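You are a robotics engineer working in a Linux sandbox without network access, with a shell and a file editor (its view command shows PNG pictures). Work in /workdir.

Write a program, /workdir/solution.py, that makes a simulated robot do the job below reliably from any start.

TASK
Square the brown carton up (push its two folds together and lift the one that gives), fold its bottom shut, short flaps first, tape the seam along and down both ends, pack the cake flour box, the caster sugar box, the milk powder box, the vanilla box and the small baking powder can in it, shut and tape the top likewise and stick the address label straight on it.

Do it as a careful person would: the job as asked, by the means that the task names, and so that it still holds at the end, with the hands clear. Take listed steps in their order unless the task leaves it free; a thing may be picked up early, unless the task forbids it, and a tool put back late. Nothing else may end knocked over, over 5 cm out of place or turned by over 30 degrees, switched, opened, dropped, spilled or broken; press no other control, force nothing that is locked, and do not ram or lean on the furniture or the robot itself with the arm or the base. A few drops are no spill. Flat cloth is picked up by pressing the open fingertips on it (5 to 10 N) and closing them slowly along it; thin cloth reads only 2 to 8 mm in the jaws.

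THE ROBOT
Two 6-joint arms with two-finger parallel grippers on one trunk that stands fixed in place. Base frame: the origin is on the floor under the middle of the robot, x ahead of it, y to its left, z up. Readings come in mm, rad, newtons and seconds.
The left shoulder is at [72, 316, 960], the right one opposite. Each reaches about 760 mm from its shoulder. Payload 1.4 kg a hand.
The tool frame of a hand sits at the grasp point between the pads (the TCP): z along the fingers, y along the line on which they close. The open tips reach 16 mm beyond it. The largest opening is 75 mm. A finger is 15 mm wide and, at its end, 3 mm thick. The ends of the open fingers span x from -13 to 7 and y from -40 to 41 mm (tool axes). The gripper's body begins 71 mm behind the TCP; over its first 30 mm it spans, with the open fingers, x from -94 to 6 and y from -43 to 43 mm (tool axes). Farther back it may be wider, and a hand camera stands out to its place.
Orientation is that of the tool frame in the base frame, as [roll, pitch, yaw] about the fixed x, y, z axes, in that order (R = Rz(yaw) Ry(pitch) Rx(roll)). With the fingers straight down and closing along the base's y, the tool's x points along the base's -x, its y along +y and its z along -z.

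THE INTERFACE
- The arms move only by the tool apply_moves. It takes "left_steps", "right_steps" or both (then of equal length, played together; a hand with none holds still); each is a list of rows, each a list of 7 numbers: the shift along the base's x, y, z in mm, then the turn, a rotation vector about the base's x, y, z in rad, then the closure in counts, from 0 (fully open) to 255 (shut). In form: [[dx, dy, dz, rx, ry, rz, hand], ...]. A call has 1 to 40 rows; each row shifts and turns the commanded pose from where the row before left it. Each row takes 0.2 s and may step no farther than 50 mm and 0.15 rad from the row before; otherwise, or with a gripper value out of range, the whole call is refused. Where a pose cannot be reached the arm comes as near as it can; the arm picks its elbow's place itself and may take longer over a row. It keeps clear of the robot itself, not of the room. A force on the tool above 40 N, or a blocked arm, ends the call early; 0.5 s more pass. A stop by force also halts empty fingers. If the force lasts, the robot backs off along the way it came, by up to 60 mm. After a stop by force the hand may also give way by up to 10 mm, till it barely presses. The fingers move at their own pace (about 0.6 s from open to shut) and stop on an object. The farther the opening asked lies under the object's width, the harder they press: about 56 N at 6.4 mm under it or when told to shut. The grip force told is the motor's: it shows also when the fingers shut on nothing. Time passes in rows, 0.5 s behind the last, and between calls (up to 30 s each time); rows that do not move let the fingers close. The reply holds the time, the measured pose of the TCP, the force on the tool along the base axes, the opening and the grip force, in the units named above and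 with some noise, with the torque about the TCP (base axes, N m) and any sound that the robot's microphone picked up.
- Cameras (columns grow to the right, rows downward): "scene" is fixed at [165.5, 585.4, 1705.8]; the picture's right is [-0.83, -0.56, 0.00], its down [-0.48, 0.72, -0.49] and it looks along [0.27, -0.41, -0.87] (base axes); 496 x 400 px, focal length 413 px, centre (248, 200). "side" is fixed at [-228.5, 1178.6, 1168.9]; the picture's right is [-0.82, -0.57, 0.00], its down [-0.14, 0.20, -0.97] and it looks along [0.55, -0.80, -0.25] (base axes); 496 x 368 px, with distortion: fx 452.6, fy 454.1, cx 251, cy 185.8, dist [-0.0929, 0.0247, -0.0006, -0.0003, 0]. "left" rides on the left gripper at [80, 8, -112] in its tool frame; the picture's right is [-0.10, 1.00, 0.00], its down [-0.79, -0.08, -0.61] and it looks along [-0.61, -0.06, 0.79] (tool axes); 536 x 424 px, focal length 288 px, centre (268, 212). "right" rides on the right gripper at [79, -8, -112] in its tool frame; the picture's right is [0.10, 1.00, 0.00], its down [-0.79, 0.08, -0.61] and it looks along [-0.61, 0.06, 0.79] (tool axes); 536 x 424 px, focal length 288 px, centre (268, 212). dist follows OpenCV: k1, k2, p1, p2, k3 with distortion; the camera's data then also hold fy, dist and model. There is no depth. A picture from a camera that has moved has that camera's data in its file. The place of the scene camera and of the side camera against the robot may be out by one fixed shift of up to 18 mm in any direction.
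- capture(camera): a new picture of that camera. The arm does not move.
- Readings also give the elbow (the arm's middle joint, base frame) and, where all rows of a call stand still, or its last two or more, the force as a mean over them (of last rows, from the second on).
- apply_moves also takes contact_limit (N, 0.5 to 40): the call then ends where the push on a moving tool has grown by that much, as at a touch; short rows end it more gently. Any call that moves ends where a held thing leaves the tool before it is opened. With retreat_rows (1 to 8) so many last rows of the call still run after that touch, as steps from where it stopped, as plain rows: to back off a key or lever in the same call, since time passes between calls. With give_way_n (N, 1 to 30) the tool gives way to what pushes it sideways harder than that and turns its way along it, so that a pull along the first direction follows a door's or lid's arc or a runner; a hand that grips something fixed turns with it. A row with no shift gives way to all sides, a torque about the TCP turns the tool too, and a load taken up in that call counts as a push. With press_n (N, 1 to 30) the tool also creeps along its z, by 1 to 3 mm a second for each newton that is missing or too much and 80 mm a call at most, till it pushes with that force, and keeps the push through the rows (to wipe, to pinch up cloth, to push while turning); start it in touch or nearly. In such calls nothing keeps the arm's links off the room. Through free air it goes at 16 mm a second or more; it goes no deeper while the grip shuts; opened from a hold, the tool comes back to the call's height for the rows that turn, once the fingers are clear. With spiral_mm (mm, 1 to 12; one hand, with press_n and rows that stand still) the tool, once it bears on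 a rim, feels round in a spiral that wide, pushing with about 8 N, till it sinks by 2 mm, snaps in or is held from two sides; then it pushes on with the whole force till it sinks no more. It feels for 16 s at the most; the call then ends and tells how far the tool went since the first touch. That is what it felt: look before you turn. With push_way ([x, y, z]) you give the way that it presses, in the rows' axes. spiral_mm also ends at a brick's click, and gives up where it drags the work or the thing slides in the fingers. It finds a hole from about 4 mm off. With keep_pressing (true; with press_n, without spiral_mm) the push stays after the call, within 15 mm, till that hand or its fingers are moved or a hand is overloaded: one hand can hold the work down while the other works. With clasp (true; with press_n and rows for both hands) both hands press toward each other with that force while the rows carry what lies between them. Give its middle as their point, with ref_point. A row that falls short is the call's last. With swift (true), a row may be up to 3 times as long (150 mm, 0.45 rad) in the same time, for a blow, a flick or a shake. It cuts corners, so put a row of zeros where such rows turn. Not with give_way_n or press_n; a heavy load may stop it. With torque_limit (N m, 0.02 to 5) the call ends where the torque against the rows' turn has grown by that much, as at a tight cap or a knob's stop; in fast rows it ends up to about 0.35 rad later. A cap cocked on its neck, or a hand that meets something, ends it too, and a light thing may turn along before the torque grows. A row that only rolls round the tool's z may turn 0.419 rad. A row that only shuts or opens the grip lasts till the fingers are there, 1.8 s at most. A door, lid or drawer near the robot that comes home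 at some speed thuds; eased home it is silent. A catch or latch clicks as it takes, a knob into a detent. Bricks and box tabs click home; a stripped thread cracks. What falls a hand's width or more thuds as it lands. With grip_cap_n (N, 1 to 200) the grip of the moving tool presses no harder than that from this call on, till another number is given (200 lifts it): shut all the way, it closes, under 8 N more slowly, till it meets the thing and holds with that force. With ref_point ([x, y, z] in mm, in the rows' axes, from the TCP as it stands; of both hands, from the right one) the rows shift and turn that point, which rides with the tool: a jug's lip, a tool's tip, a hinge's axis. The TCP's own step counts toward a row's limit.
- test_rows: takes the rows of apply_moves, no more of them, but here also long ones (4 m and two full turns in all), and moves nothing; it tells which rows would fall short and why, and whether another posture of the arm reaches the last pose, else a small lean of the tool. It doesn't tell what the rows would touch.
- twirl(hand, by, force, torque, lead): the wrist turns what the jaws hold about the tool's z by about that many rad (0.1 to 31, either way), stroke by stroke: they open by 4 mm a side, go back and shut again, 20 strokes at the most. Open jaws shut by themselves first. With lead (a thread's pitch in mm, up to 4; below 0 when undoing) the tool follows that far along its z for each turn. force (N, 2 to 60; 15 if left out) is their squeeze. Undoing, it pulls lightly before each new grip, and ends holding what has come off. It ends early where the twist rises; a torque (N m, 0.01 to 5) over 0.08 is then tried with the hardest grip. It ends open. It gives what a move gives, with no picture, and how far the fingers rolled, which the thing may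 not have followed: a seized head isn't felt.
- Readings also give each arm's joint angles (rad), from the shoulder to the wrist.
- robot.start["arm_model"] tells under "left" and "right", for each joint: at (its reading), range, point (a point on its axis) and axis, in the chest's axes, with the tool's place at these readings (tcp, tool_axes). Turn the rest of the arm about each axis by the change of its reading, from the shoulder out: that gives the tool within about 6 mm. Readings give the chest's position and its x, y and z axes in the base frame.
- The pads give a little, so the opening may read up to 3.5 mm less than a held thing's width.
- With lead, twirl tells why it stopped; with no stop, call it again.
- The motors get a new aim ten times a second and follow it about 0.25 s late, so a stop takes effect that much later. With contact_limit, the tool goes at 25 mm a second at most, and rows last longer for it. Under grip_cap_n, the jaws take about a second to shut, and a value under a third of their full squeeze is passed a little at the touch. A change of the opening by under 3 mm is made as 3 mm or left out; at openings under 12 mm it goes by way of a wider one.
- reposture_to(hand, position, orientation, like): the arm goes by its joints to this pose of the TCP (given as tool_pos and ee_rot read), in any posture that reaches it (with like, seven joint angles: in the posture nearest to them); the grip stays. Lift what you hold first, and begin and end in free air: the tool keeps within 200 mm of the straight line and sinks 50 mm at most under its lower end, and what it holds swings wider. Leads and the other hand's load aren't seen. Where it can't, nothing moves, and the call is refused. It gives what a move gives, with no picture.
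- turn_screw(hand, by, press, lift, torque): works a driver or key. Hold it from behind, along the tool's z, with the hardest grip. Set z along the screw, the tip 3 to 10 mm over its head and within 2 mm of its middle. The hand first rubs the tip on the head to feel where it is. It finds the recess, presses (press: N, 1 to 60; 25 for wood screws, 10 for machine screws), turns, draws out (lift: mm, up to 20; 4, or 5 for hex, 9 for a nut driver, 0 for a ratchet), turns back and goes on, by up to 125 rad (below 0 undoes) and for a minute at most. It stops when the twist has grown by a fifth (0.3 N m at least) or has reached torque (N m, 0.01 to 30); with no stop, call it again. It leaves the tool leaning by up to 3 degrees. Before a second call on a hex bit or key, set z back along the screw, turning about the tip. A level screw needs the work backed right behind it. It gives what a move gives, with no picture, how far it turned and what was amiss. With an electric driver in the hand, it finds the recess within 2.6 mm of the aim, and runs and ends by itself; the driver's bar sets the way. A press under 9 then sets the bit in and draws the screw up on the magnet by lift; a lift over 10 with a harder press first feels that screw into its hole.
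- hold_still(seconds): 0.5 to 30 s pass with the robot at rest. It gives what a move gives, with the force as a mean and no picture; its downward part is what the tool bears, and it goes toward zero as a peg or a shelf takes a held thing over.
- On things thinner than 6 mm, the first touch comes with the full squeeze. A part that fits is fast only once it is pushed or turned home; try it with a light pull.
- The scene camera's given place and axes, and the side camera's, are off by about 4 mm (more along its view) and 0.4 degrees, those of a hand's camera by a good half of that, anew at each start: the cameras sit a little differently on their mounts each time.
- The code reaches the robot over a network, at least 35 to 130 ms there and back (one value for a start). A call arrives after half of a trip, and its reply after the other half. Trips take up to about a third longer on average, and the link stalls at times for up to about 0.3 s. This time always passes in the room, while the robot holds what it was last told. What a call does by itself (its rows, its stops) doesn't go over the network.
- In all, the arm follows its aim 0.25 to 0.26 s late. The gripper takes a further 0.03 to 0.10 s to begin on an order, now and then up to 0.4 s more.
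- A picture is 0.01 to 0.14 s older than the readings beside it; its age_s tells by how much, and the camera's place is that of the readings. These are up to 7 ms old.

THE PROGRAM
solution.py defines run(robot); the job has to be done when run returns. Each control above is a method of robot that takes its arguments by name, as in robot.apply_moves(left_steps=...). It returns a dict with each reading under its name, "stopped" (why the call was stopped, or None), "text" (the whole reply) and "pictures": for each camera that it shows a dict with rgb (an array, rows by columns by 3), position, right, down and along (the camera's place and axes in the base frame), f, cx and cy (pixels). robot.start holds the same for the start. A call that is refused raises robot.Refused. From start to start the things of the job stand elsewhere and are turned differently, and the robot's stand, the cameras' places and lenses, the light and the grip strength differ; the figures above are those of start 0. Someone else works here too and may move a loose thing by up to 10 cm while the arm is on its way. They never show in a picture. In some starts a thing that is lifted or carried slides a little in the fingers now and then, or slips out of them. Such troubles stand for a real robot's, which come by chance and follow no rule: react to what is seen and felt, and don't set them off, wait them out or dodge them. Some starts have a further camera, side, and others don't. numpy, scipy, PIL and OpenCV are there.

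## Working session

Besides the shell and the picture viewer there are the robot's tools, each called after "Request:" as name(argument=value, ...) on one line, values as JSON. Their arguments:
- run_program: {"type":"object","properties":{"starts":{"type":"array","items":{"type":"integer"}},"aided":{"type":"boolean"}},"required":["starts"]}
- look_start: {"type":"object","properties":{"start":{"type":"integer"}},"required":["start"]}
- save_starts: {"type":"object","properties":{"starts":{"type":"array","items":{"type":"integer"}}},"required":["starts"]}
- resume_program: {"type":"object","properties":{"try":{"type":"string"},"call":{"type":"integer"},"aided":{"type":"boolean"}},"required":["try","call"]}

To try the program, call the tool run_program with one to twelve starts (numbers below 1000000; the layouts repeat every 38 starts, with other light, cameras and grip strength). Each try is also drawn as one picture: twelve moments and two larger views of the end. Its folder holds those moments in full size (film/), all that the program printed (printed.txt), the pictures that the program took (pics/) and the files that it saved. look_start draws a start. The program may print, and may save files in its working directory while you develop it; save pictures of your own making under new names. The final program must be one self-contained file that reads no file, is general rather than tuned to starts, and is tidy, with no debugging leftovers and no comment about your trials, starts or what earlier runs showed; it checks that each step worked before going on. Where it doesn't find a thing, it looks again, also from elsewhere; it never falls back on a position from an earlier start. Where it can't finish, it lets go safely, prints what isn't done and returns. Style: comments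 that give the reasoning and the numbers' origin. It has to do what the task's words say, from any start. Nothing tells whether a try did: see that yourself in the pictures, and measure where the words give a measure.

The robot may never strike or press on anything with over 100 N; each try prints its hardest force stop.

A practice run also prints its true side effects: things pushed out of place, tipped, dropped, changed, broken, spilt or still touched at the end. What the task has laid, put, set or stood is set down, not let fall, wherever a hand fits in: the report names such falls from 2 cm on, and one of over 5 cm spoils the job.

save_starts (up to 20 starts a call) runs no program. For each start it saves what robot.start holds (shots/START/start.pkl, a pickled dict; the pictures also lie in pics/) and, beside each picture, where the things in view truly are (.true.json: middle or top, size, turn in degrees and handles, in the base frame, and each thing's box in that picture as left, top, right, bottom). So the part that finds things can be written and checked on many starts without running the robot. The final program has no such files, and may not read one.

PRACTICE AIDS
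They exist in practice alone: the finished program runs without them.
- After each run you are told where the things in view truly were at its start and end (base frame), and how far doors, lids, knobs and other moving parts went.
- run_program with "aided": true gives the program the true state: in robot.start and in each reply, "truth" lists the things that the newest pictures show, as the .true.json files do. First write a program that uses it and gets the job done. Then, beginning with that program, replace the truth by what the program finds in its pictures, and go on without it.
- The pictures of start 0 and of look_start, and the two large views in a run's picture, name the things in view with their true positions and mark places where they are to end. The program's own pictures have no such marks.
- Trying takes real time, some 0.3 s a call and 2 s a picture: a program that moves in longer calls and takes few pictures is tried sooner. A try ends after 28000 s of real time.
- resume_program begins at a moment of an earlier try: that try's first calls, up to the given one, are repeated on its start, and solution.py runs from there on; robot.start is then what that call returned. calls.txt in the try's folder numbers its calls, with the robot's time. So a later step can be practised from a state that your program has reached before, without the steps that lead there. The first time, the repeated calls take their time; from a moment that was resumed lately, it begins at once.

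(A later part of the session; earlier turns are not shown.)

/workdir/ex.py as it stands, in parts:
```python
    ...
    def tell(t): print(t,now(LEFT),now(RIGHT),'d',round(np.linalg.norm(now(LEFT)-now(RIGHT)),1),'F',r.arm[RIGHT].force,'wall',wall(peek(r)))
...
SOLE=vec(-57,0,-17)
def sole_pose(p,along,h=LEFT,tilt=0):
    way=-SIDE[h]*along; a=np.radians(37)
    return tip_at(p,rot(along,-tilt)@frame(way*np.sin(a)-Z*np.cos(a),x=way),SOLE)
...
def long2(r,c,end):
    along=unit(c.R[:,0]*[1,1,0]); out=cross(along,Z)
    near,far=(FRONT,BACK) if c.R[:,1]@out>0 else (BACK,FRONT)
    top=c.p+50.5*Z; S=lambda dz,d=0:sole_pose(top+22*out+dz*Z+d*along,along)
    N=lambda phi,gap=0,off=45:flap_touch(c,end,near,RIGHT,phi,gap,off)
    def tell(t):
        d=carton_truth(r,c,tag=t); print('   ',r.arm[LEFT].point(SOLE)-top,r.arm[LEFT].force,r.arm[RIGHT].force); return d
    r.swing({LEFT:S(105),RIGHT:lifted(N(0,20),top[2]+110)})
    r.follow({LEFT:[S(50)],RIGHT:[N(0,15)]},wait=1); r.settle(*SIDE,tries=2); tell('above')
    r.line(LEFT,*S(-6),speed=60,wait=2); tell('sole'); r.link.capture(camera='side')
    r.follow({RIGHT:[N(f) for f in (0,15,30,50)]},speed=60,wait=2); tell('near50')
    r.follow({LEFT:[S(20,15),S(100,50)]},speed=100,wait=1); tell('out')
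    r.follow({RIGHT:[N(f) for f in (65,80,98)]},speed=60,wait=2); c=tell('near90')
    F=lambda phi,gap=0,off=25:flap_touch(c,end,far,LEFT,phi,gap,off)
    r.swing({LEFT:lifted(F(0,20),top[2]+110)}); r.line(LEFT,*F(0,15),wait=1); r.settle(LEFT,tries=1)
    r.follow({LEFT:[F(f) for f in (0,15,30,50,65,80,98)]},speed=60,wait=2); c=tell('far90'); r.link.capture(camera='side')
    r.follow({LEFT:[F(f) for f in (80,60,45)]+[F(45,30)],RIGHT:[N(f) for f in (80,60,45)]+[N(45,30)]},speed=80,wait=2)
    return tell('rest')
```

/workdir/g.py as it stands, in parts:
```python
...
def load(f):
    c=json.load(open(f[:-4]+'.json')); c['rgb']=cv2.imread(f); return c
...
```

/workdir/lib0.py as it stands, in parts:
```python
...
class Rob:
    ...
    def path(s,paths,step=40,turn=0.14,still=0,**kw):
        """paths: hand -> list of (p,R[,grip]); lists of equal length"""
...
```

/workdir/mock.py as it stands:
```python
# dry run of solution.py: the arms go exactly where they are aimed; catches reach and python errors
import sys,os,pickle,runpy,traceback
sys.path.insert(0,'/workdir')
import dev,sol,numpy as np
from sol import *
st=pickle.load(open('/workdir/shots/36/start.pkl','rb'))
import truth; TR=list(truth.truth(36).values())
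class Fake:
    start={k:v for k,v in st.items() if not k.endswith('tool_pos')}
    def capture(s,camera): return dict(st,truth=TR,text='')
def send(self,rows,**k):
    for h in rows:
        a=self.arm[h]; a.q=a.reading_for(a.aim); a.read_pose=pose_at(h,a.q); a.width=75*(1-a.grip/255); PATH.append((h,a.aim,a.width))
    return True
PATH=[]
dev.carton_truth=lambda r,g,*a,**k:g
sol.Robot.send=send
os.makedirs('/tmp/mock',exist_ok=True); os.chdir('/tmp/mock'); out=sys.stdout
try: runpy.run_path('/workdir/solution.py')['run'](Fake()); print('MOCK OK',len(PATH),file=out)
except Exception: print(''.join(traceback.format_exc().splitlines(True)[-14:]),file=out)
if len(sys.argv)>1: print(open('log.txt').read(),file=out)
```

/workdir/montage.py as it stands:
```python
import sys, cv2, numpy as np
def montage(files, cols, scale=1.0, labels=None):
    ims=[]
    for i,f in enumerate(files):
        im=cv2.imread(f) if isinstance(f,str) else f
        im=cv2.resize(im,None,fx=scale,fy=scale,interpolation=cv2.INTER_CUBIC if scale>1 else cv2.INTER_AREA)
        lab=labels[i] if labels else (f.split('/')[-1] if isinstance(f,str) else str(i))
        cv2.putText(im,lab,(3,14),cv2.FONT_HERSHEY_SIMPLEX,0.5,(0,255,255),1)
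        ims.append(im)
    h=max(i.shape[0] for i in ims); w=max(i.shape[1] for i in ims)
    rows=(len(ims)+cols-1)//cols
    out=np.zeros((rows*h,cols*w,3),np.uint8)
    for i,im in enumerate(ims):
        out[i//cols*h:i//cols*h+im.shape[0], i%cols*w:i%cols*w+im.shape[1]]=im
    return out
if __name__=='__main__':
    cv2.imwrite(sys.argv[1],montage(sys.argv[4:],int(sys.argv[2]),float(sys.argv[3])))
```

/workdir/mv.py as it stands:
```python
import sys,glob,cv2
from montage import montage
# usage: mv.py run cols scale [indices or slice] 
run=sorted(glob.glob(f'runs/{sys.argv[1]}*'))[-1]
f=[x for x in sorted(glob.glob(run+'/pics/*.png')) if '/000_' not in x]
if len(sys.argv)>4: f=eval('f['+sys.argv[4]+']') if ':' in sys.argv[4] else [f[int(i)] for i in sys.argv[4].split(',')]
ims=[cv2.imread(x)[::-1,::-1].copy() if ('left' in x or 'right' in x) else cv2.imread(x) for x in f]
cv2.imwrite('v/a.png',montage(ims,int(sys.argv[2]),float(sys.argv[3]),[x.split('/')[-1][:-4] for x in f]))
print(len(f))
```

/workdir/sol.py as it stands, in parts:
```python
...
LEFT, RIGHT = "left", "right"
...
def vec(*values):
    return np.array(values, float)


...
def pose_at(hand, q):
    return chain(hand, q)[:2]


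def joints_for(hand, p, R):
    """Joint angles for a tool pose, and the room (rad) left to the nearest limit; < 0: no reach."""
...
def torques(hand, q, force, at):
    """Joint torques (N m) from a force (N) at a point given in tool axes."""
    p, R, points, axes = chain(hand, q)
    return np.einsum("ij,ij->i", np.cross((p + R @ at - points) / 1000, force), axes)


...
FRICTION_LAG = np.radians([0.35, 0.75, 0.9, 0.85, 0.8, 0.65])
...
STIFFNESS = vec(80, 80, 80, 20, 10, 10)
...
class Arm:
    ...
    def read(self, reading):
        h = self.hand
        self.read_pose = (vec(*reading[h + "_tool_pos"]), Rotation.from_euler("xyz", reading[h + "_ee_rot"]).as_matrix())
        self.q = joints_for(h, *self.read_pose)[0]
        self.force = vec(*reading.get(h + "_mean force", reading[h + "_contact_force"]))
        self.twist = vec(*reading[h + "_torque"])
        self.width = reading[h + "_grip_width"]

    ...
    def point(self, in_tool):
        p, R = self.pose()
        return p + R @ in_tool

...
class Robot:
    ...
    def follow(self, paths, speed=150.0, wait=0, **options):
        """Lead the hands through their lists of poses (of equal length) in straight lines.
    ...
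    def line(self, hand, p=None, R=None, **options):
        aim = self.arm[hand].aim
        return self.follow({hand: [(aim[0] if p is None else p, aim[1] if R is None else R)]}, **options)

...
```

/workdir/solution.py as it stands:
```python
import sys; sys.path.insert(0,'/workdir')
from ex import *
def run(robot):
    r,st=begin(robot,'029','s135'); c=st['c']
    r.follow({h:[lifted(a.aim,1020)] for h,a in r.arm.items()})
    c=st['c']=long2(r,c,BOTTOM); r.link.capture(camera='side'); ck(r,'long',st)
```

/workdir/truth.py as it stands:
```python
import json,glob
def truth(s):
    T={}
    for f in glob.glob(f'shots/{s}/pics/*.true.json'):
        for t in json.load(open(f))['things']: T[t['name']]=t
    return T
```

```bash
cd /workdir; cat > /tmp/t.py <<'E'
import sys; sys.path.insert(0,'/workdir')
from ex import *
for az in (70,96,120):
  along=rot(Z,az)@X
  for p in (vec(389,51,917),vec(389,51,1020),vec(470,0,917),vec(470,0,1010)):
    for h in SIDE:
        print(az,p,h,' | '.join('%s %.2f'%(np.degrees(q).round(),m) for q,m in (joints_for(h,*sole_pose(p,along,h,t)) for t in (0,12))))
E
python3 /tmp/t.py
```

```text
70 [389.  51. 917.] left [26. 29. 91. 55. 53. 98.] 0.36 | [ 27.  21. 105.  38.  55.  98.] 0.35
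70 [389.  51. 917.] right [ 42.  25. 100.  21.  74. 157.] -0.69 | [ 46.  23. 105.  14.  85. 154.] -0.62
70 [ 389.   51. 1020.] left [26. 27. 71. 77. 53. 98.] 0.18 | [27. 17. 86. 60. 55. 98.] 0.35
70 [ 389.   51. 1020.] right [ 42.  21.  82.  43.  74. 157.] -0.69 | [ 46.  18.  88.  36.  85. 154.] -0.62
70 [470.   0. 917.] left [27. 54. 50. 71. 53. 99.] 0.17 | [28. 42. 73. 48. 55. 99.] 0.33
70 [470.   0. 917.] right [ 30.  33.  87.  29.  67. 147.] -0.50 | [ 33.  29.  96.  19.  77. 144.] -0.45
70 [ 470.    0. 1010.] left [27. 62. 14. 99. 53. 99.] -0.20 | [28. 42. 51. 70. 55. 99.] 0.19
70 [ 470.    0. 1010.] right [ 30.  31.  70.  49.  67. 147.] -0.50 | [ 33.  25.  80.  38.  77. 144.] -0.45
96 [389.  51. 917.] left [ 28.  18. 109.  30.  60. 130.] -0.21 | [ 30.  12. 118.  17.  67. 129.] -0.19
96 [389.  51. 917.] right [ 39.  33.  87.  38.  60. 129.] -0.19 | [ 41.  26.  99.  23.  66. 128.] -0.17
96 [ 389.   51. 1020.] left [ 28.  14.  90.  53.  60. 130.] -0.21 | [ 30.   7. 101.  41.  67. 129.] -0.19
96 [ 389.   51. 1020.] right [ 39.  31.  67.  60.  60. 129.] -0.19 | [ 41.  22.  81.  45.  66. 128.] -0.17
96 [470.   0. 917.] left [ 29.  38.  78.  40.  60. 131.] -0.23 | [ 31.  32.  91.  25.  68. 129.] -0.20
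96 [470.   0. 917.] right [ 28.  44.  68.  53.  56. 117.] 0.02 | [ 29.  35.  84.  34.  61. 116.] 0.03
96 [ 470.    0. 1010.] left [ 29.  37.  59.  61.  60. 131.] -0.23 | [ 31.  28.  74.  45.  68. 129.] -0.20
96 [ 470.    0. 1010.] right [ 28.  46.  43.  75.  56. 117.] 0.02 | [ 29.  33.  66.  54.  61. 116.] 0.03
120 [389.  51. 917.] left [ 32.  12. 118.  16.  74. 157.] -0.68 | [ 36.   9. 123.   9.  85. 154.] -0.63
120 [389.  51. 917.] right [37. 45. 65. 64. 53. 99.] 0.33 | [38. 35. 83. 44. 55. 99.] 0.32
120 [ 389.   51. 1020.] left [ 32.   6. 101.  39.  74. 157.] -0.68 | [ 36.   3. 106.  33.  85. 154.] -0.63
120 [ 389.   51. 1020.] right [37. 50. 33. 92. 53. 99.] -0.06 | [38. 34. 62. 67. 55. 99.] 0.32
120 [470.   0. 917.] left [ 32.  31.  91.  24.  74. 157.] -0.68 | [ 35.  28.  97.  16.  84. 153.] -0.61
120 [470.   0. 917.] right [27. 66. 26. 90. 53. 87.] -0.05 | [27. 48. 61. 61. 52. 86.] 0.36
120 [ 470.    0. 1010.] left [ 32.  28.  75.  44.  74. 157.] -0.68 | [ 35.  24.  82.  36.  84. 153.] -0.61
120 [ 470.    0. 1010.] right [ 27.  63.  14. 106.  53.  87.] -0.41 | [27. 53. 31. 87. 52. 86.] -0.02
```

```bash
cd /workdir; sed -i 's/S=lambda dz,d=0:sole_pose(top+22\*out+dz\*Z+d\*along,along)/S=lambda dz,d=0:sole_pose(top+9*out+dz*Z+d*along,rot(Z,-16)@along)/' ex.py; python3 mock.py 1
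```

```text
MOCK OK 17
    [ 8.8  1.  50. ] [ 0.4 -1.  -1.7] [-0.9  0.4 -2.4]
    [ 8.8  1.  -6. ] [ 0.4 -1.  -1.7] [-0.9  0.4 -2.4]
    [ 8.8  1.  -6. ] [ 0.4 -1.  -1.7] [-0.9  0.4 -2.4]
    [  3.7  50.7 100. ] [ 0.4 -1.  -1.7] [-0.9  0.4 -2.4]
    [  3.7  50.7 100. ] [ 0.4 -1.  -1.7] [-0.9  0.4 -2.4]
    [77.  54.2 22.7] [ 0.4 -1.  -1.7] [-0.9  0.4 -2.4]
    [116.6  61.9  84.9] [ 0.4 -1.  -1.7] [-0.9  0.4 -2.4]
== CK long call 110 t 0.0
```

Request:
resume_program(try="029_start36", call=107, aided=true)

```text
start 36: the program crashed; ended at 152 s after 21 calls; force stops 0; side effects: kit carton back bottom is still touched; kit carton front bottom is still touched; picture: runs/031_start36/film.png
truly, at the start (base frame, mm): brown carton middle [423.0, 95.0, 742.0], turned -88.0 degrees; cake flour box middle [457.0, 333.0, 764.0], turned -170.0 degrees; brown carton inside top [379.0, 94.0, 818.0], turned -88.0 degrees; caster sugar box middle [442.0, 417.0, 761.0], turned -170.0 degrees; milk powder box middle [472.0, 500.0, 759.0], turned -170.0 degrees; vanilla box middle [455.0, 566.0, 758.0], turned -170.0 degrees; small baking powder can middle [365.0, 514.0, 764.0], turned -170.0 degrees; address label middle [393.0, -417.0, 823.0], turned -88.0 degrees; brown carton back bottom flap middle [338.0, -57.0, 751.0], turned to 0.0 degrees (shut 90.0, open 0.0); brown carton front bottom flap middle [334.0, 92.0, 742.0], turned to 0.0 degrees (shut 90.0, open 0.0); brown carton left bottom flap middle [337.0, 128.0, 748.0], turned to 0.0 degrees (shut 90.0, open 0.0); brown carton back wall middle [427.0, -55.0, 751.0], turned to 178.0 degrees (shut 90.0, open 0.0); brown carton left wall middle [422.0, 130.0, 748.0], turned to 2.0 degrees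 (shut 90.0, open 0.0); brown carton back top flap middle [516.0, -53.0, 751.0], turned to 0.0 degrees (shut 90.0, open 0.0); brown carton front top flap middle [512.0, 97.0, 742.0], turned to 0.0 degrees (shut 90.0, open 0.0); brown carton left top flap middle [507.0, 132.0, 748.0], turned to 0.0 degrees (shut 90.0, open 0.0)
truly, at the end (base frame, mm): brown carton middle [349.0, 48.0, 866.0], turned -42.0 degrees; cake flour box middle [457.0, 333.0, 764.0], turned -170.0 degrees; caster sugar box middle [442.0, 417.0, 761.0], turned -170.0 degrees; milk powder box middle [472.0, 500.0, 759.0], turned -170.0 degrees; vanilla box middle [455.0, 566.0, 758.0], turned -170.0 degrees; small baking powder can middle [365.0, 514.0, 764.0], turned -170.0 degrees; address label middle [393.0, -417.0, 823.0], turned -88.0 degrees; brown carton back bottom flap middle [452.0, 160.0, 955.0], turned to 2.9 degrees (shut 90.0, open 0.0); brown carton front bottom flap middle [351.0, 51.0, 955.0], turned to 5.1 degrees (shut 90.0, open 0.0); brown carton back wall middle [453.0, 161.0, 866.0], turned to 90.9 degrees (shut 90.0, open 0.0); brown carton right bottom flap middle [459.0, 54.0, 929.0], turned to 65.5 degrees (shut 90.0, open 0.0); brown carton left bottom flap middle [344.0, 155.0, 927.0], turned to 68.6 degrees (shut 90.0, open 0.0); brown carton right wall middle [484.0, 30.0, 866.0], turned to 89.1 degrees (shut 90.0, open 0.0); brown carton back top flap middle [453.0, 161.0, 778.0], turned to 0.0 degrees (shut 90.0, open 0.0); brown carton front top flap middle [350.0, 49.0, 778.0], turned to 2.5 degrees (shut 90.0, open 0.0); brown carton left wall middle [318.0, 179.0, 866.0], turned to 89.1 degrees (shut 90.0, open 0.0)
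truly, parts that move: brown carton back bottom flap turns from 90 (shut) to 0 (open) degrees: 0 at the start, -1.5 to 2.9 on the way, 2.9 at the end; brown carton front bottom flap turns from 90 (shut) to 0 (open) degrees: 0 at the start, -1.5 to 5.1 on the way, 5.1 at the end; brown carton left bottom flap turns from 90 (shut) to 0 (open) degrees: 0 at the start, 0 to 122.2 on the way, 68.6 at the end; brown carton back wall turns from 90 (shut) to 0 (open) degrees: 178 at the start, 90.9 to 178 on the way, 90.9 at the end; brown carton left wall turns from 90 (shut) to 0 (open) degrees: 2 at the start, 2 to 89.1 on the way, 89.1 at the end; brown carton back top flap turns from 90 (shut) to 0 (open) degrees: 0 at the start, 0 to 0 on the way, 0 at the end; brown carton front top flap turns from 90 (shut) to 0 (open) degrees: 0 at the start, -0.5 to 2.5 on the way, 2.5 at the end; brown carton left top flap turns from 90 (shut) to 0 (open) degrees: 0 at the start, 0 to 0 on the way, 0 at the end
Traceback (most recent call last):
  File "solution.py", line 6, in run
    c=st['c']=long2(r,c,BOTTOM); r.link.capture(camera='side'); ck(r,'long',st)
              ~~~~~^^^^^^^^^^^^
  File "/workdir/ex.py", line 151, in long2
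    r.follow({LEFT:[F(f) for f in (80,60,45)]+[F(45,30)],RIGHT:[N(f) for f in (80,60,45)]+[N(45,30)]},speed=80,wait=2)
    ~~~~~~~~^^^^^^^^^^^^^^^^^^^^^^^^^^^^^^^^^^^^^^^^^^^^^^^^^^^^^^^^^^^^^^^^^^^^^^^^^^^^^^^^^^^^^^^^^^^^^^^^^^^^^^^^^^
  File "/workdir/sol.py", line 271, in follow
    raise Trouble(f"the {hand} arm cannot reach {np.round(pose[0])}")
sol.Trouble: the right arm cannot reach [402.  29. 938.]
```

```bash
cd /workdir; cat runs/031_start36/log.txt; python3 mv.py 031 4 0.9
```

```text
above #113 p [366.9  48.8 866.3] along az 96 el -0 top pitch -90 skew 87.4 br=66 bf=-2 bb=-2 bl=64 res 0.6/5
    [ 8.1  0.6 48.9] [-3.1  2.2 -0.7] [2.7 2.5 1.4]
sole #115 p [367.9  50.4 866.3] along az 96 el -0 top pitch -90 skew 87.4 br=79 bf=-2 bb=-2 bl=83 res 0.6/6
    [ 8.9 -4.2  0.7] [-0.4  0.3  3.8] [1.7 2.4 0.9]
near50 #118 p [393.8  67.7 866.3] along az 108 el -0 top pitch -90 skew 87.9 br=78 bf=3 bb=-1 bl=78 res 0.7/6
    [14.1 -2.7 -0.6] [2.7 2.3 3. ] [-7.  -3.9  1.2]
out #120 p [395.4  75.2 866.3] along az 110 el -0 top pitch -90 skew 87.6 bf=1 br=66 bb=-1 bl=69 res 0.6/6
    [ 6.3 47.4 96.8] [-1.  -1.  -2.2] [-2.3 -0.2 -0.4]
near90 #122 p [424.4 100.  866.4] along az 122 el -0 top pitch -90 skew 87.7 bf=1 br=66 bl=69 bb=-1 res 0.6/6
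    [ 5.  48.1 97. ] [-0.4 -0.7 -2. ] [-4.6 -2.2  1.2]
far90 #127 p [385.   93.5 866.3] along az 138 el 0 top pitch -90 skew 89.1 bb=3 bf=5 br=66 bl=69 tf=2 res 0.3/6
    [121.8 144.7  38.5] [2.  3.5 4. ] [-4.5 -3.5  2.1]
8
```

View /workdir/v/a.png

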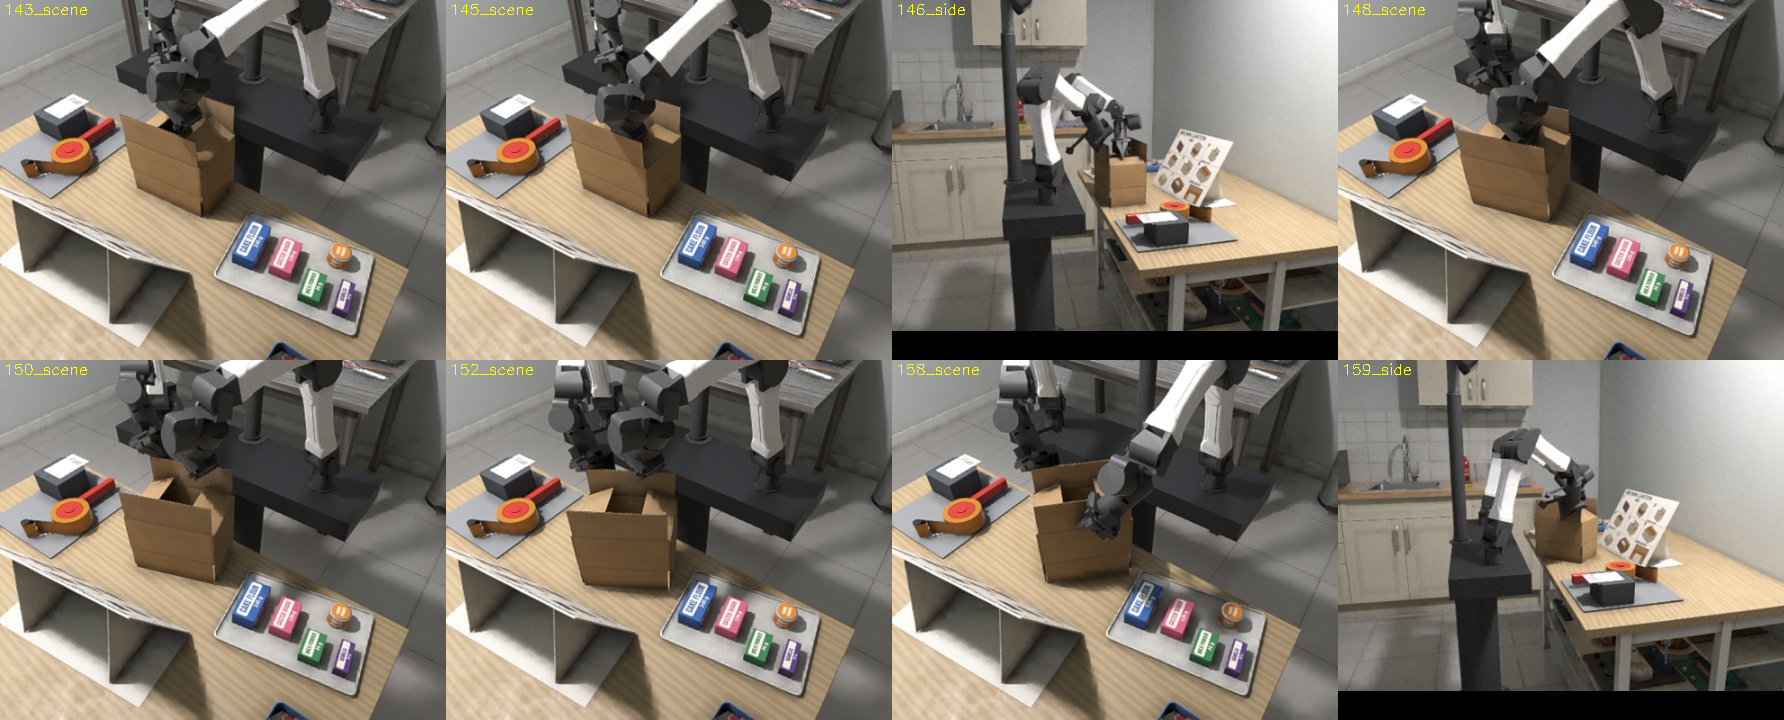

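```bash
cd /workdir; python3 - <<'E'
s=open('ex.py').read()
s=s.replace("""    r.line(LEFT,*S(-6),speed=60,wait=2); tell('sole'); r.link.capture(camera='side')
    r.follow({RIGHT:[N(f) for f in (0,15,30,50)]},speed=60,wait=2); tell('near50')
""","""    r.line(LEFT,*S(-6),speed=60,wait=1)
    for F in (4,7,10):
        r.arm[LEFT].push=(-F*Z,SOLE); r.line(LEFT,*S(-10),speed=60,wait=2); tell('sole%d'%F)
        if r.arm[LEFT].point(SOLE)[2]<top[2]-8: break
    r.follow({RIGHT:[N(f) for f in (0,12,25)]},speed=60,wait=2); assert tell('near25').flaps[end,near]>8
    r.follow({RIGHT:[N(f) for f in (40,56)]},speed=60,wait=2); tell('near50'); r.arm[LEFT].push=(0*Z,SOLE)
""")
s=s.replace("r.follow({RIGHT:[N(f) for f in (65,80,98)]},speed=60,wait=2)","r.follow({RIGHT:[N(f) for f in (65,80,95,108)]},speed=60,wait=2)")
s=s.replace("[F(f) for f in (0,15,30,50,65,80,98)]","[F(f) for f in (0,15,30,50,65,80,95,105)]")
open('ex.py','w').write(s)
E
sed -i 's/^dev.carton_truth=.*/dev.carton_truth=lambda r,g,*a,**k:g/' mock.py; sed -i 's/^try: runpy/sys.flags\ntry: runpy/' mock.py; python3 -O mock.py
```

```text
MOCK OK 19
```

Request:
resume_program(try="029_start36", call=107, aided=true)

```text
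start 36: the program ran to its end; ended at 159 s after 27 calls; force stops 0; side effects: kit carton back bottom is still touched; picture: runs/032_start36/film.png
truly, at the start (base frame, mm): brown carton middle [423.0, 95.0, 742.0], turned -88.0 degrees; cake flour box middle [457.0, 333.0, 764.0], turned -170.0 degrees; brown carton inside top [379.0, 94.0, 818.0], turned -88.0 degrees; caster sugar box middle [442.0, 417.0, 761.0], turned -170.0 degrees; milk powder box middle [472.0, 500.0, 759.0], turned -170.0 degrees; vanilla box middle [455.0, 566.0, 758.0], turned -170.0 degrees; small baking powder can middle [365.0, 514.0, 764.0], turned -170.0 degrees; address label middle [393.0, -417.0, 823.0], turned -88.0 degrees; brown carton back bottom flap middle [338.0, -57.0, 751.0], turned to 0.0 degrees (shut 90.0, open 0.0); brown carton front bottom flap middle [334.0, 92.0, 742.0], turned to 0.0 degrees (shut 90.0, open 0.0); brown carton left bottom flap middle [337.0, 128.0, 748.0], turned to 0.0 degrees (shut 90.0, open 0.0); brown carton back wall middle [427.0, -55.0, 751.0], turned to 178.0 degrees (shut 90.0, open 0.0); brown carton left wall middle [422.0, 130.0, 748.0], turned to 2.0 degrees (shut 90.0, open 0.0); brown carton back top flap middle [516.0, -53.0, 751.0], turned to 0.0 degrees (shut 90.0, open 0.0); brown carton front top flap middle [512.0, 97.0, 742.0], turned to 0.0 degrees (shut 90.0, open 0.0); brown carton left top flap middle [507.0, 132.0, 748.0], turned to 0.0 degrees (shut 90.0, open 0.0)
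truly, at the end (base frame, mm): brown carton middle [374.0, 19.0, 866.0], turned -28.0 degrees; cake flour box middle [457.0, 333.0, 764.0], turned -170.0 degrees; caster sugar box middle [442.0, 417.0, 761.0], turned -170.0 degrees; milk powder box middle [472.0, 500.0, 759.0], turned -170.0 degrees; vanilla box middle [455.0, 566.0, 758.0], turned -170.0 degrees; small baking powder can middle [365.0, 514.0, 764.0], turned -170.0 degrees; address label middle [393.0, -417.0, 823.0], turned -88.0 degrees; brown carton front bottom flap middle [376.0, 23.0, 955.0], turned to 8.7 degrees (shut 90.0, open 0.0); brown carton back bottom flap middle [448.0, 151.0, 956.0], turned to 1.7 degrees (shut 90.0, open 0.0); brown carton right bottom flap middle [480.0, 50.0, 930.0], turned to 65.5 degrees (shut 90.0, open 0.0); brown carton back wall middle [449.0, 153.0, 867.0], turned to 91.2 degrees (shut 90.0, open 0.0); brown carton left bottom flap middle [346.0, 120.0, 921.0], turned to 79.3 degrees (shut 90.0, open 0.0); brown carton right wall middle [510.0, 33.0, 867.0], turned to 88.8 degrees (shut 90.0, open 0.0); brown carton left wall middle [313.0, 139.0, 867.0], turned to 88.8 degrees (shut 90.0, open 0.0); brown carton front top flap middle [374.0, 19.0, 778.0], turned to -0.1 degrees (shut 90.0, open 0.0); brown carton back top flap middle [449.0, 153.0, 779.0], turned to 0.6 degrees (shut 90.0, open 0.0)
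truly, parts that move: brown carton back bottom flap turns from 90 (shut) to 0 (open) degrees: 0 at the start, -1.5 to 2.8 on the way, 1.7 at the end; brown carton front bottom flap turns from 90 (shut) to 0 (open) degrees: 0 at the start, -1.5 to 23.9 on the way, 8.7 at the end; brown carton left bottom flap turns from 90 (shut) to 0 (open) degrees: 0 at the start, 0 to 91.9 on the way, 79.3 at the end; brown carton back wall turns from 90 (shut) to 0 (open) degrees: 178 at the start, 91.2 to 178 on the way, 91.2 at the end; brown carton left wall turns from 90 (shut) to 0 (open) degrees: 2 at the start, 2 to 88.8 on the way, 88.8 at the end; brown carton back top flap turns from 90 (shut) to 0 (open) degrees: 0 at the start, 0 to 1 on the way, 0.6 at the end; brown carton front top flap turns from 90 (shut) to 0 (open) degrees: 0 at the start, -3.8 to 0.1 on the way, -0.1 at the end; brown carton left top flap turns from 90 (shut) to 0 (open) degrees: 0 at the start, 0 to 0 on the way, 0 at the end
```

```bash
cd /workdir; cat runs/032_start36/log.txt; python3 mv.py 032 4 0.8
```

```text
above #113 p [366.8  48.9 866.3] along az 96 el -0 top pitch -90 skew 87.4 br=66 bf=-2 bb=-2 bl=64 res 0.6/6
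    [ 8.5  0.2 49.6] [-4.   2.  -1.1] [3.1 2.7 1.5]
sole4 #116 p [367.1  51.  866.4] along az 96 el -0 top pitch -90 skew 87.4 br=94 bf=-2 bb=-2 bl=91 res 0.8/7
    [10.1 -4.7 -9.1] [0.2 0.2 5. ] [2.2 2.2 1.2]
near25 #118 p [370.1  50.9 866.3] along az 96 el -0 top pitch -90 skew 87.4 br=94 bf=11 bb=-2 bl=92 res 0.6/6
    [12.7 -4.7 -9.7] [0.2 0.4 5.1] [-5.8 -3.9  0.5]
near50 #120 p [377.5  55.9 866.3] along az 98 el -0 top pitch -90 skew 87.4 br=94 bf=24 bb=-2 bl=92 res 0.6/6
    [19.2 -0.3 -9.6] [2.4 2.7 4.6] [-8.5 -5.4  3.2]
out #122 p [397.6  68.2 866.4] along az 105 el -0 top pitch -90 skew 88.3 bf=10 br=66 bb=-1 bl=84 res 0.5/6
    [ 6.5 51.1 97.4] [-0.9 -0.7 -2.6] [-2.4 -1.  -0.3]
near90 #124 p [433.6  83.  866.3] along az 111 el -0 top pitch -90 skew 88.3 bf=10 br=66 bl=83 bb=-1 tf=-4 res 0.4/5
    [ 5.8 51.7 97.8] [-0.9 -0.4 -2.9] [-2.7 -2.5 11.3]
far90 #129 p [411.2  86.5 866.3] along az 121 el 0 top pitch -90 skew 88.3 bb=3 bf=10 br=66 bl=84 res 0.4/5
    [161.8 124.5  52.7] [4.8 6.5 7.8] [-4.6 -4.4 13.1]
rest #132 p [395.6  75.  867. ] along az 152 el -0 top pitch -90 skew 88.8 bf=9 bb=2 br=66 bl=79 res 0.5/5
    [124.6 145.3  84.9] [-4.  -1.2 -1.2] [4.6 1.7 1.3]
== CK long call 134 t 159.1
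10
```

View /workdir/v/a.png

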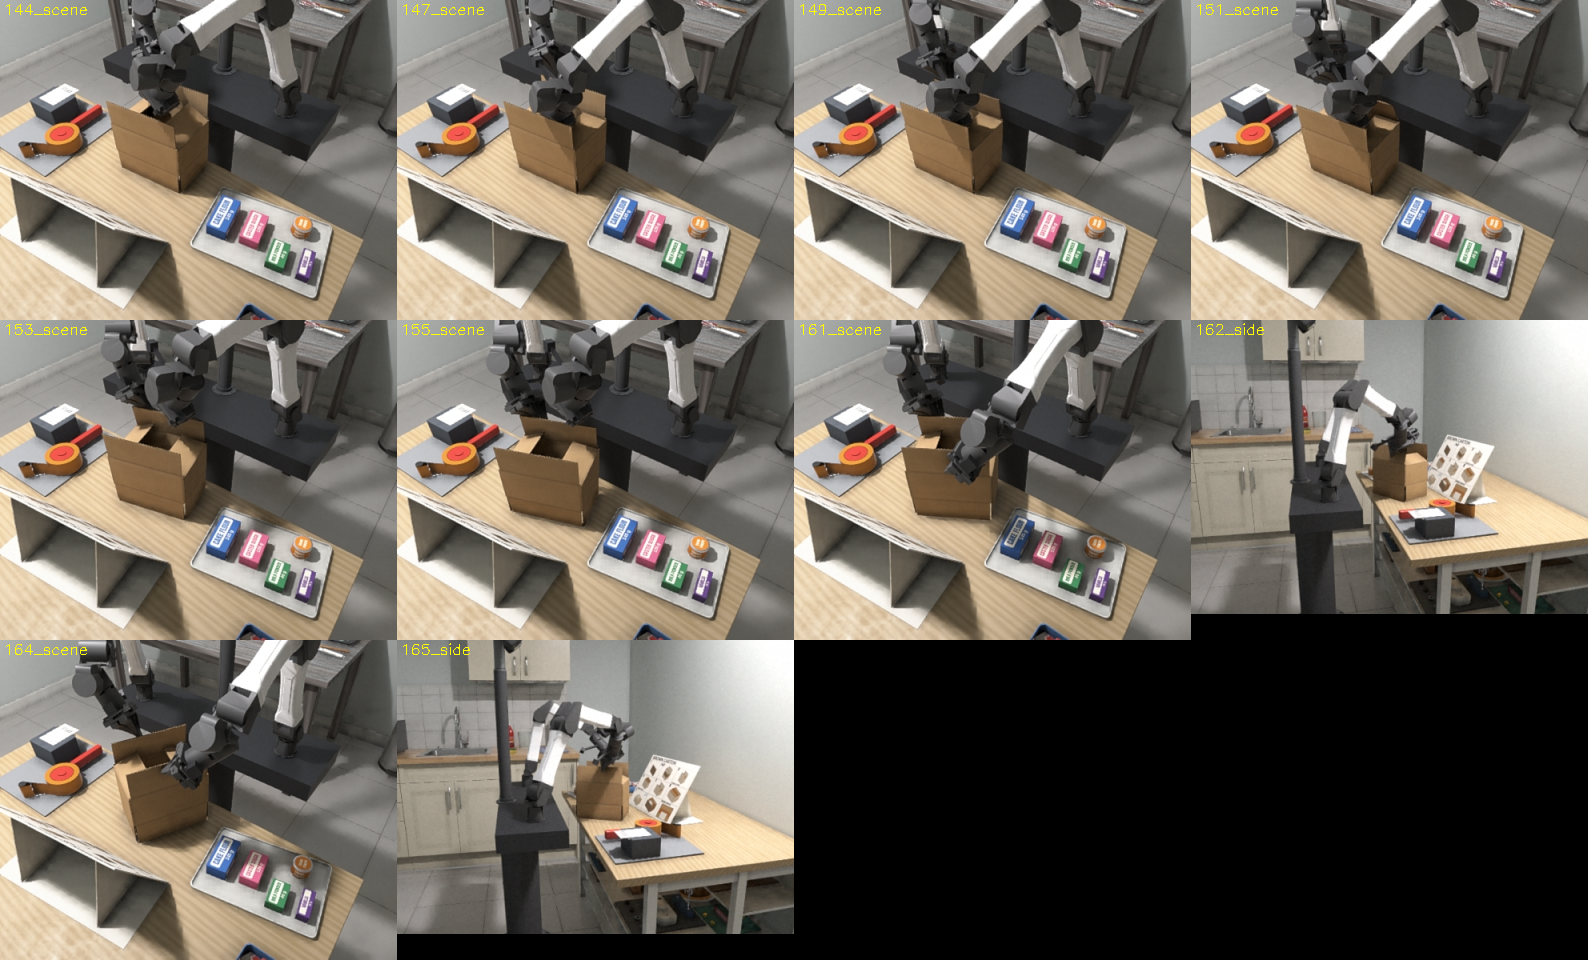

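```bash
cd /workdir; cat > lagf.py <<'E'
# external force at the fingertip from joint lags (friction taken as opposing the last motion)
import sys,pickle,glob
from dev import *
f=open(sorted(glob.glob(f'runs/{sys.argv[1]}*'))[-1]+'/lag.pkl','rb'); last={}; i=0
while True:
    try: h,q,qc,F,T=pickle.load(f)
    except EOFError: break
    i+=1
    if h in last and h[0] in sys.argv[2]:
        dq=q-last[h]; way=np.clip(dq/0.004,-1,1); lag=qc-q
        tau=(lag-way*FRICTION_LAG)*STIFFNESS
        J=np.array([torques(h,q,e,vec(-3,0,16)) for e in np.eye(3)]).T
        w=1/(FRICTION_LAG*STIFFNESS*(1.3-np.abs(way)))
        x=np.linalg.lstsq(J*w[:,None],tau*w,rcond=None)[0]
        print(i,h[0],'tip',pose_at(h,q)[0].round(),'lag',np.degrees(lag),'dq',np.degrees(dq),'push',x,'read',F)
    last[h]=q
E
python3 lagf.py 032 lr | head -24; python3 lagf.py 029 lr
```

```text
3 l tip [ 379.   -4. 1049.] lag [ 0.4  0.9 -1.1  0.9 -1.5  2.7] dq [  4.7  18.2 -15.8   4.6 -17.8  79.8] push [ 1.3 -1.4  0.4] read [-4.   1.9 -2.5]
4 r tip [ 258.   -0. 1047.] lag [ 0.6 -0.9  1.3 -2.4  1.   0.5] dq [ 14.3 -35.7  43.5 -36.3  12.5   3.1] push [ 1.5  2.6 -0.4] read [2.6 0.8 1.9]
5 l tip [378.  -6. 995.] lag [ 0.1  1.2  0.2 -0.8 -1.1  0.2] dq [  0.2   0.4  11.9 -12.3  -0.4   2.5] push [-0.1  0.6  0.6] read [1.  0.  2.6]
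6 r tip [262.   3. 990.] lag [-0.5  0.3  0.9 -1.7 -0.8 -0.6] dq [ -0.4   2.7  11.1 -13.8  -0.4  -0.6] push [ 0.1 -0.5  1.6] read [-0.4  1.5  2. ]
7 l tip [379.  -5. 991.] lag [-0.2  1.3 -1.7  1.1 -1.1 -0.9] dq [-0.4  0.6  0.   0.  -0.3 -0.2] push [-0.9 -0.2 -0.5] read [-5.7  1.3 -2. ]
8 r tip [267.   4. 995.] lag [-0.3 -1.   1.1 -1.1 -0.6 -0.5] dq [-0.5 -0.3 -0.1 -1.  -0.2 -0.2] push [-0.  -0.2  0.4] read [2.1 2.9 1.9]
9 l tip [377.  -6. 992.] lag [ 0.2  1.1 -1.4  0.8 -1.1 -0.4] dq [ 0.3  0.3 -0.9  1.1 -0.1 -0.5] push [0.6 0.1 0. ] read [-4.   2.  -1.1]
10 r tip [264.   5. 997.] lag [-0.  -0.9  1.2  0.6 -0.7 -0.7] dq [ 0.4 -0.3 -0.   0.1  0.1  0.2] push [-1.8 -4.1  0.9] read [3.1 2.7 1.5]
11 l tip [379. -10. 946.] lag [ 0.1  1.5  1.  -0.9  0.  -0.5] dq [  0.1   2.9   7.9 -11.8  -1.1   0.1] push [ 0.2 -1.4 -2. ] read [-0.1  0.8  4.8]
12 l tip [379. -10. 934.] lag [ 0.1  1.8  1.4  0.5  1.8 -0.5] dq [ 0.   1.3  0.9 -1.6  0.1 -0. ] push [-1.2  0.6 -2.8] read [0.2 0.2 5. ]
13 r tip [300.   5. 995.] lag [-0.4  1.3 -1.  -0.5  0.4 -0.5] dq [ -7.9  10.3 -10.9   7.7 -10.1  -1.9] push [ 2.6  3.1 -1.6] read [-5.8 -3.9  0.5]
14 r tip [324.   9. 991.] lag [-0.4  2.4 -0.5 -0.7  1.6 -0.2] dq [ -4.8   9.7 -10.2   7.4  -8.3  -0.8] push [ 3.7  4.8 -4.5] read [-8.5 -5.4  3.2]
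15 l tip [ 375.   46. 1039.] lag [-0.  -1.  -1.4  1.1 -0.8 -0.5] dq [ -7.5  -8.6 -14.   28.4  -0.5  -8.5] push [-0.3 -0.6 -0.4] read [-0.9 -0.7 -2.6]
16 r tip [361.  23. 971.] lag [-0.2  3.8  3.   2.4  0.4  0.2] dq [-3.  10.2 -6.4 -2.4 -4.5  0.2] push [-2.5 -0.4 -7.8] read [-2.7 -2.5 11.3]
17 l tip [ 528.  160. 1034.] lag [-0.6  1.2 -1.3 -1.5 -2.1 -2.4] dq [-21.   14.2  -9.8 -32.  -17.5 -65. ] push [-1.1  0.9  0.5] read [-6.3 -1.2 -1. ]
18 l tip [525. 158. 983.] lag [-0.1  0.7  0.9 -1.4 -0.6  0.2] dq [  0.1   1.5   9.6 -11.4  -0.8  -1.3] push [ 1.3 -0.5  0.6] read [0.4 0.2 1.8]
19 l tip [525. 159. 981.] lag [-0.3 -0.9  0.9 -1.  -0.6  0.3] dq [-0.1 -0.   0.8 -1.1 -0.1 -0.1] push [-0.2  0.4  0.7] read [4.4 0.4 0.4]
20 l tip [498. 144. 954.] lag [ 2.5  2.8  2.5  5.8 -0.6 -1.1] dq [  6.9 -10.7  13.2  -4.4  22.1  -0.1] push [-5.8 -4.5 -9.7] read [4.8 6.5 7.8]
21 l tip [462. 158. 995.] lag [-0.2  0.9 -1.   0.9 -1.2 -0.5] dq [ -3.8 -10.    7.    2.2  -6.1   8.9] push [ 0.5 -1.  -1. ] read [-4.  -1.2 -1.2]
22 r tip [383.  10. 997.] lag [ 0.2 -1.2  0.9 -0.6 -1.1 -0.3] dq [ -2.7  10.  -24.1  26.   -7.1 -30.1] push [0.6 1.8 0.5] read [4.6 1.7 1.3]
23 l tip [461. 158. 995.] lag [-0.2  0.9 -0.9  0.7 -1.2 -0.5] dq [ 0.   0.  -0.1  0.2  0.   0. ] push [-0.6  0.3  1.3] read [-4.5 -0.8 -1.6]
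24 r tip [382.  10. 998.] lag [ 0.2 -1.2  0.8 -0.5 -0.9 -0.3] dq [-0.  -0.   0.1 -0.1 -0.2  0. ] push [0.2 0.2 0.2] read [3.2 1.2 1. ]
3 l tip [331. 201. 981.] lag [-0.3 -0.5  0.5  1.   0.7  0.4] dq [-0.1 -0.1  0.4 -0.5  0.9  0.4] push [-3.   2.8  3.7] read [3.1 0.3 0.6]
4 r tip [342. -80. 991.] lag [ 0.1 -1.2  1.   0.5  1.   0.6] dq [-0.2 -0.1  1.  -0.8  1.2  0.2] push [-1.6 -0.3 -1.3] read [4.2 0.8 0.8]
5 l tip [331. 111. 929.] lag [ 0.4  1.3  1.1 -1.4  0.4  0.6] dq [ 23.2   6.2   3.2 -14.3  18.8  22.5] push [ 0.7 -1.3 -1.9] read [0.4 3.  5.5]
6 r tip [340.   5. 944.] lag [ 0.9  2.1 -0.3 -1.3  0.6  1.1] dq [16.8 12.4 -8.  -4.  17.4 14.6] push [ 0.3  3.1 -4.9] read [-1.9 -3.9  3.7]
7 l tip [331. 143. 986.] lag [-0.7 -1.4 -1.   1.  -1.2 -0.7] dq [-8.7 -4.7 -6.9 11.9 -8.9 -8.2] push [-0.6  1.4  2.8] read [-0.1 -0.9 -2.4]
8 r tip [340. -23. 996.] lag [-0.1 -1.2 -0.8  0.5 -0.5 -0.3] dq [-6.1 -6.3 -1.9  6.5 -8.3 -5.2] push [ 0.3  0.5 -0.1] read [-0.8  0.7 -2.3]
9 l tip [331. 143. 986.] lag [-0.7 -1.3 -0.9  0.9 -1.3 -0.7] dq [ 0.  -0.  -0.   0.1  0.1  0. ] push [-2.   3.4  8.5] read [-0.8 -0.7 -2.6]
10 r tip [340. -23. 996.] lag [-0.1 -1.2 -0.8  0.5 -0.5 -0.4] dq [ 0. -0. -0.  0.  0.  0.] push [-0.7 -2.1  3.5] read [-0.9  0.7 -2.3]
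11 l tip [333. 134. 981.] lag [ 0.3 -0.5  0.9 -1.1  0.6  0.8] dq [ 1.4 -0.1  1.5 -2.8  0.9  3.7] push [ 0.2 -0.1  0.4] read [1.9 0.5 1.8]
12 r tip [347. -22. 992.] lag [-0.2  0.8 -0.9  0.5 -0.8 -0.7] dq [-0.5  1.7 -1.3  0.  -0.7 -2.4] push [-0.2  0.2 -0.4] read [-4.5 -1.6 -2. ]
13 l tip [332. 134. 980.] lag [ 0.3 -1.   1.1  0.7 -1.   0.4] dq [ 0.   0.1  0.1  0.2 -0.1  0.4] push [-0.6  0.6  1.3] read [4.5 0.8 1.3]
14 r tip [345. -22. 992.] lag [-0.3  1.2 -1.4  1.3 -0.9 -0.6] dq [-0.  -0.1  0.   0.2 -0.5 -0.1] push [-0.7 -0.5 -0.1] read [-3.3 -2.3 -1.9]
15 l tip [331. 111. 901.] lag [ 0.1  1.2 -0.3  0.2  2.2  0.4] dq [10.9 10.2  3.8 -8.2 16.2  9. ] push [-0.3  1.8  0.8] read [-3.3  1.8  1.8]
16 r tip [342.   5. 913.] lag [ 0.2  2.  -0.5  0.9  2.8  0.2] dq [ 8.6 10.2  0.3 -4.4 15.1  7.1] push [-0.1 -1.9 -1.9] read [-3.5 -2.5  2.4]
17 l tip [330. 116. 976.] lag [-0.7 -0.9 -0.9  0.5 -1.2 -0.9] dq [ -6.5  -8.9  -4.6   7.4 -12.7  -5.2] push [0.1 0.7 1.8] read [-0.6 -0.6 -2.1]
18 r tip [344.  -4. 982.] lag [-0.3 -1.5 -0.5  0.5 -0.9 -0.4] dq [ -5.5  -6.6  -3.5   5.2 -12.1  -4.6] push [ 0.2 -0.2  1.1] read [-0.5  0.4 -2.1]
19 l tip [329. 116. 976.] lag [-0.7 -1.  -0.8  0.3 -1.  -0.9] dq [-0.1  0.1 -0.1  0.2 -0.2 -0. ] push [-0.3  2.   4.7] read [ 0.4 -1.  -1.7]
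20 r tip [345.  -5. 982.] lag [-0.3 -1.5 -0.5  0.5 -0.9 -0.4] dq [-0. -0. -0.  0. -0. -0.] push [-0.8 -2.5  4.6] read [-0.9  0.4 -2.4]
21 l tip [333. 113. 969.] lag [-0.   0.8  0.8 -0.7 -0.3  0.4] dq [ 0.3  0.5  1.2 -2.6  0.   0.4] push [0.2 1.3 0.5] read [-0.1 -0.3  2.4]
22 r tip [345.  -3. 975.] lag [-0.4  0.4  0.9 -0.8 -1.  -0.7] dq [ 0.1  0.1  1.4 -2.   0.1  0.2] push [ 0.1 -0.7  0.6] read [0.8 1.1 1.6]
23 l tip [333. 114. 967.] lag [-0.5  0.8  0.8  1.  -0.4  0.2] dq [-0.2  0.3  0.   0.2  0.1  0.2] push [-0.3  0.6  0.3] read [0.5 0.9 1.8]
24 r tip [345.  -4. 974.] lag [-0.5 -1.   0.7  0.8 -0.8 -0.5] dq [-0.1 -0.1  0.3  0.1 -0.1 -0.2] push [-0.7 -1.8  2.4] read [3.3 2.1 1.2]
25 l tip [332. 122. 887.] lag [-0.5  1.3  1.2  0.2  2.8 -1.1] dq [ 6.1 10.   4.1 -5.4 16.   4.7] push [-0.3  3.1 -0.3] read [-0.6 -1.3  3.7]
26 r tip [346.  -6. 900.] lag [-0.7  1.7  1.7  0.1  3.1 -1. ] dq [ 5.4  7.8  2.  -2.8 15.6  4.3] push [ 0.7 -2.9 -2.1] read [-1.   1.8  4.3]
27 l tip [332. 107. 962.] lag [-0.5 -0.9 -1.3  1.2 -0.9 -0.9] dq [ -4.3  -8.7  -4.6   5.3 -14.2  -3.2] push [-0.5  1.   1.6] read [-0.4 -0.5 -1.8]
28 r tip [346.   4. 972.] lag [-0.3 -1.6 -0.4  0.4 -0.7 -0.8] dq [ -4.1  -6.1  -4.2   3.7 -14.1  -2.8] push [ 0.2 -0.2  0.9] read [-0.3  0.2 -2. ]
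29 l tip [332. 107. 962.] lag [-0.5 -0.9 -1.3  1.1 -0.9 -0.9] dq [-0.  -0.  -0.   0.1 -0.  -0. ] push [-1.7  3.   6. ] read [-0.4 -0.7 -1.9]
30 r tip [345.   3. 972.] lag [-0.3 -1.5 -0.5  0.3 -0.7 -0.7] dq [-0.  -0.1  0.1  0.1  0.  -0.1] push [-0.  -1.8  4.5] read [-1.   0.5 -2.2]
```

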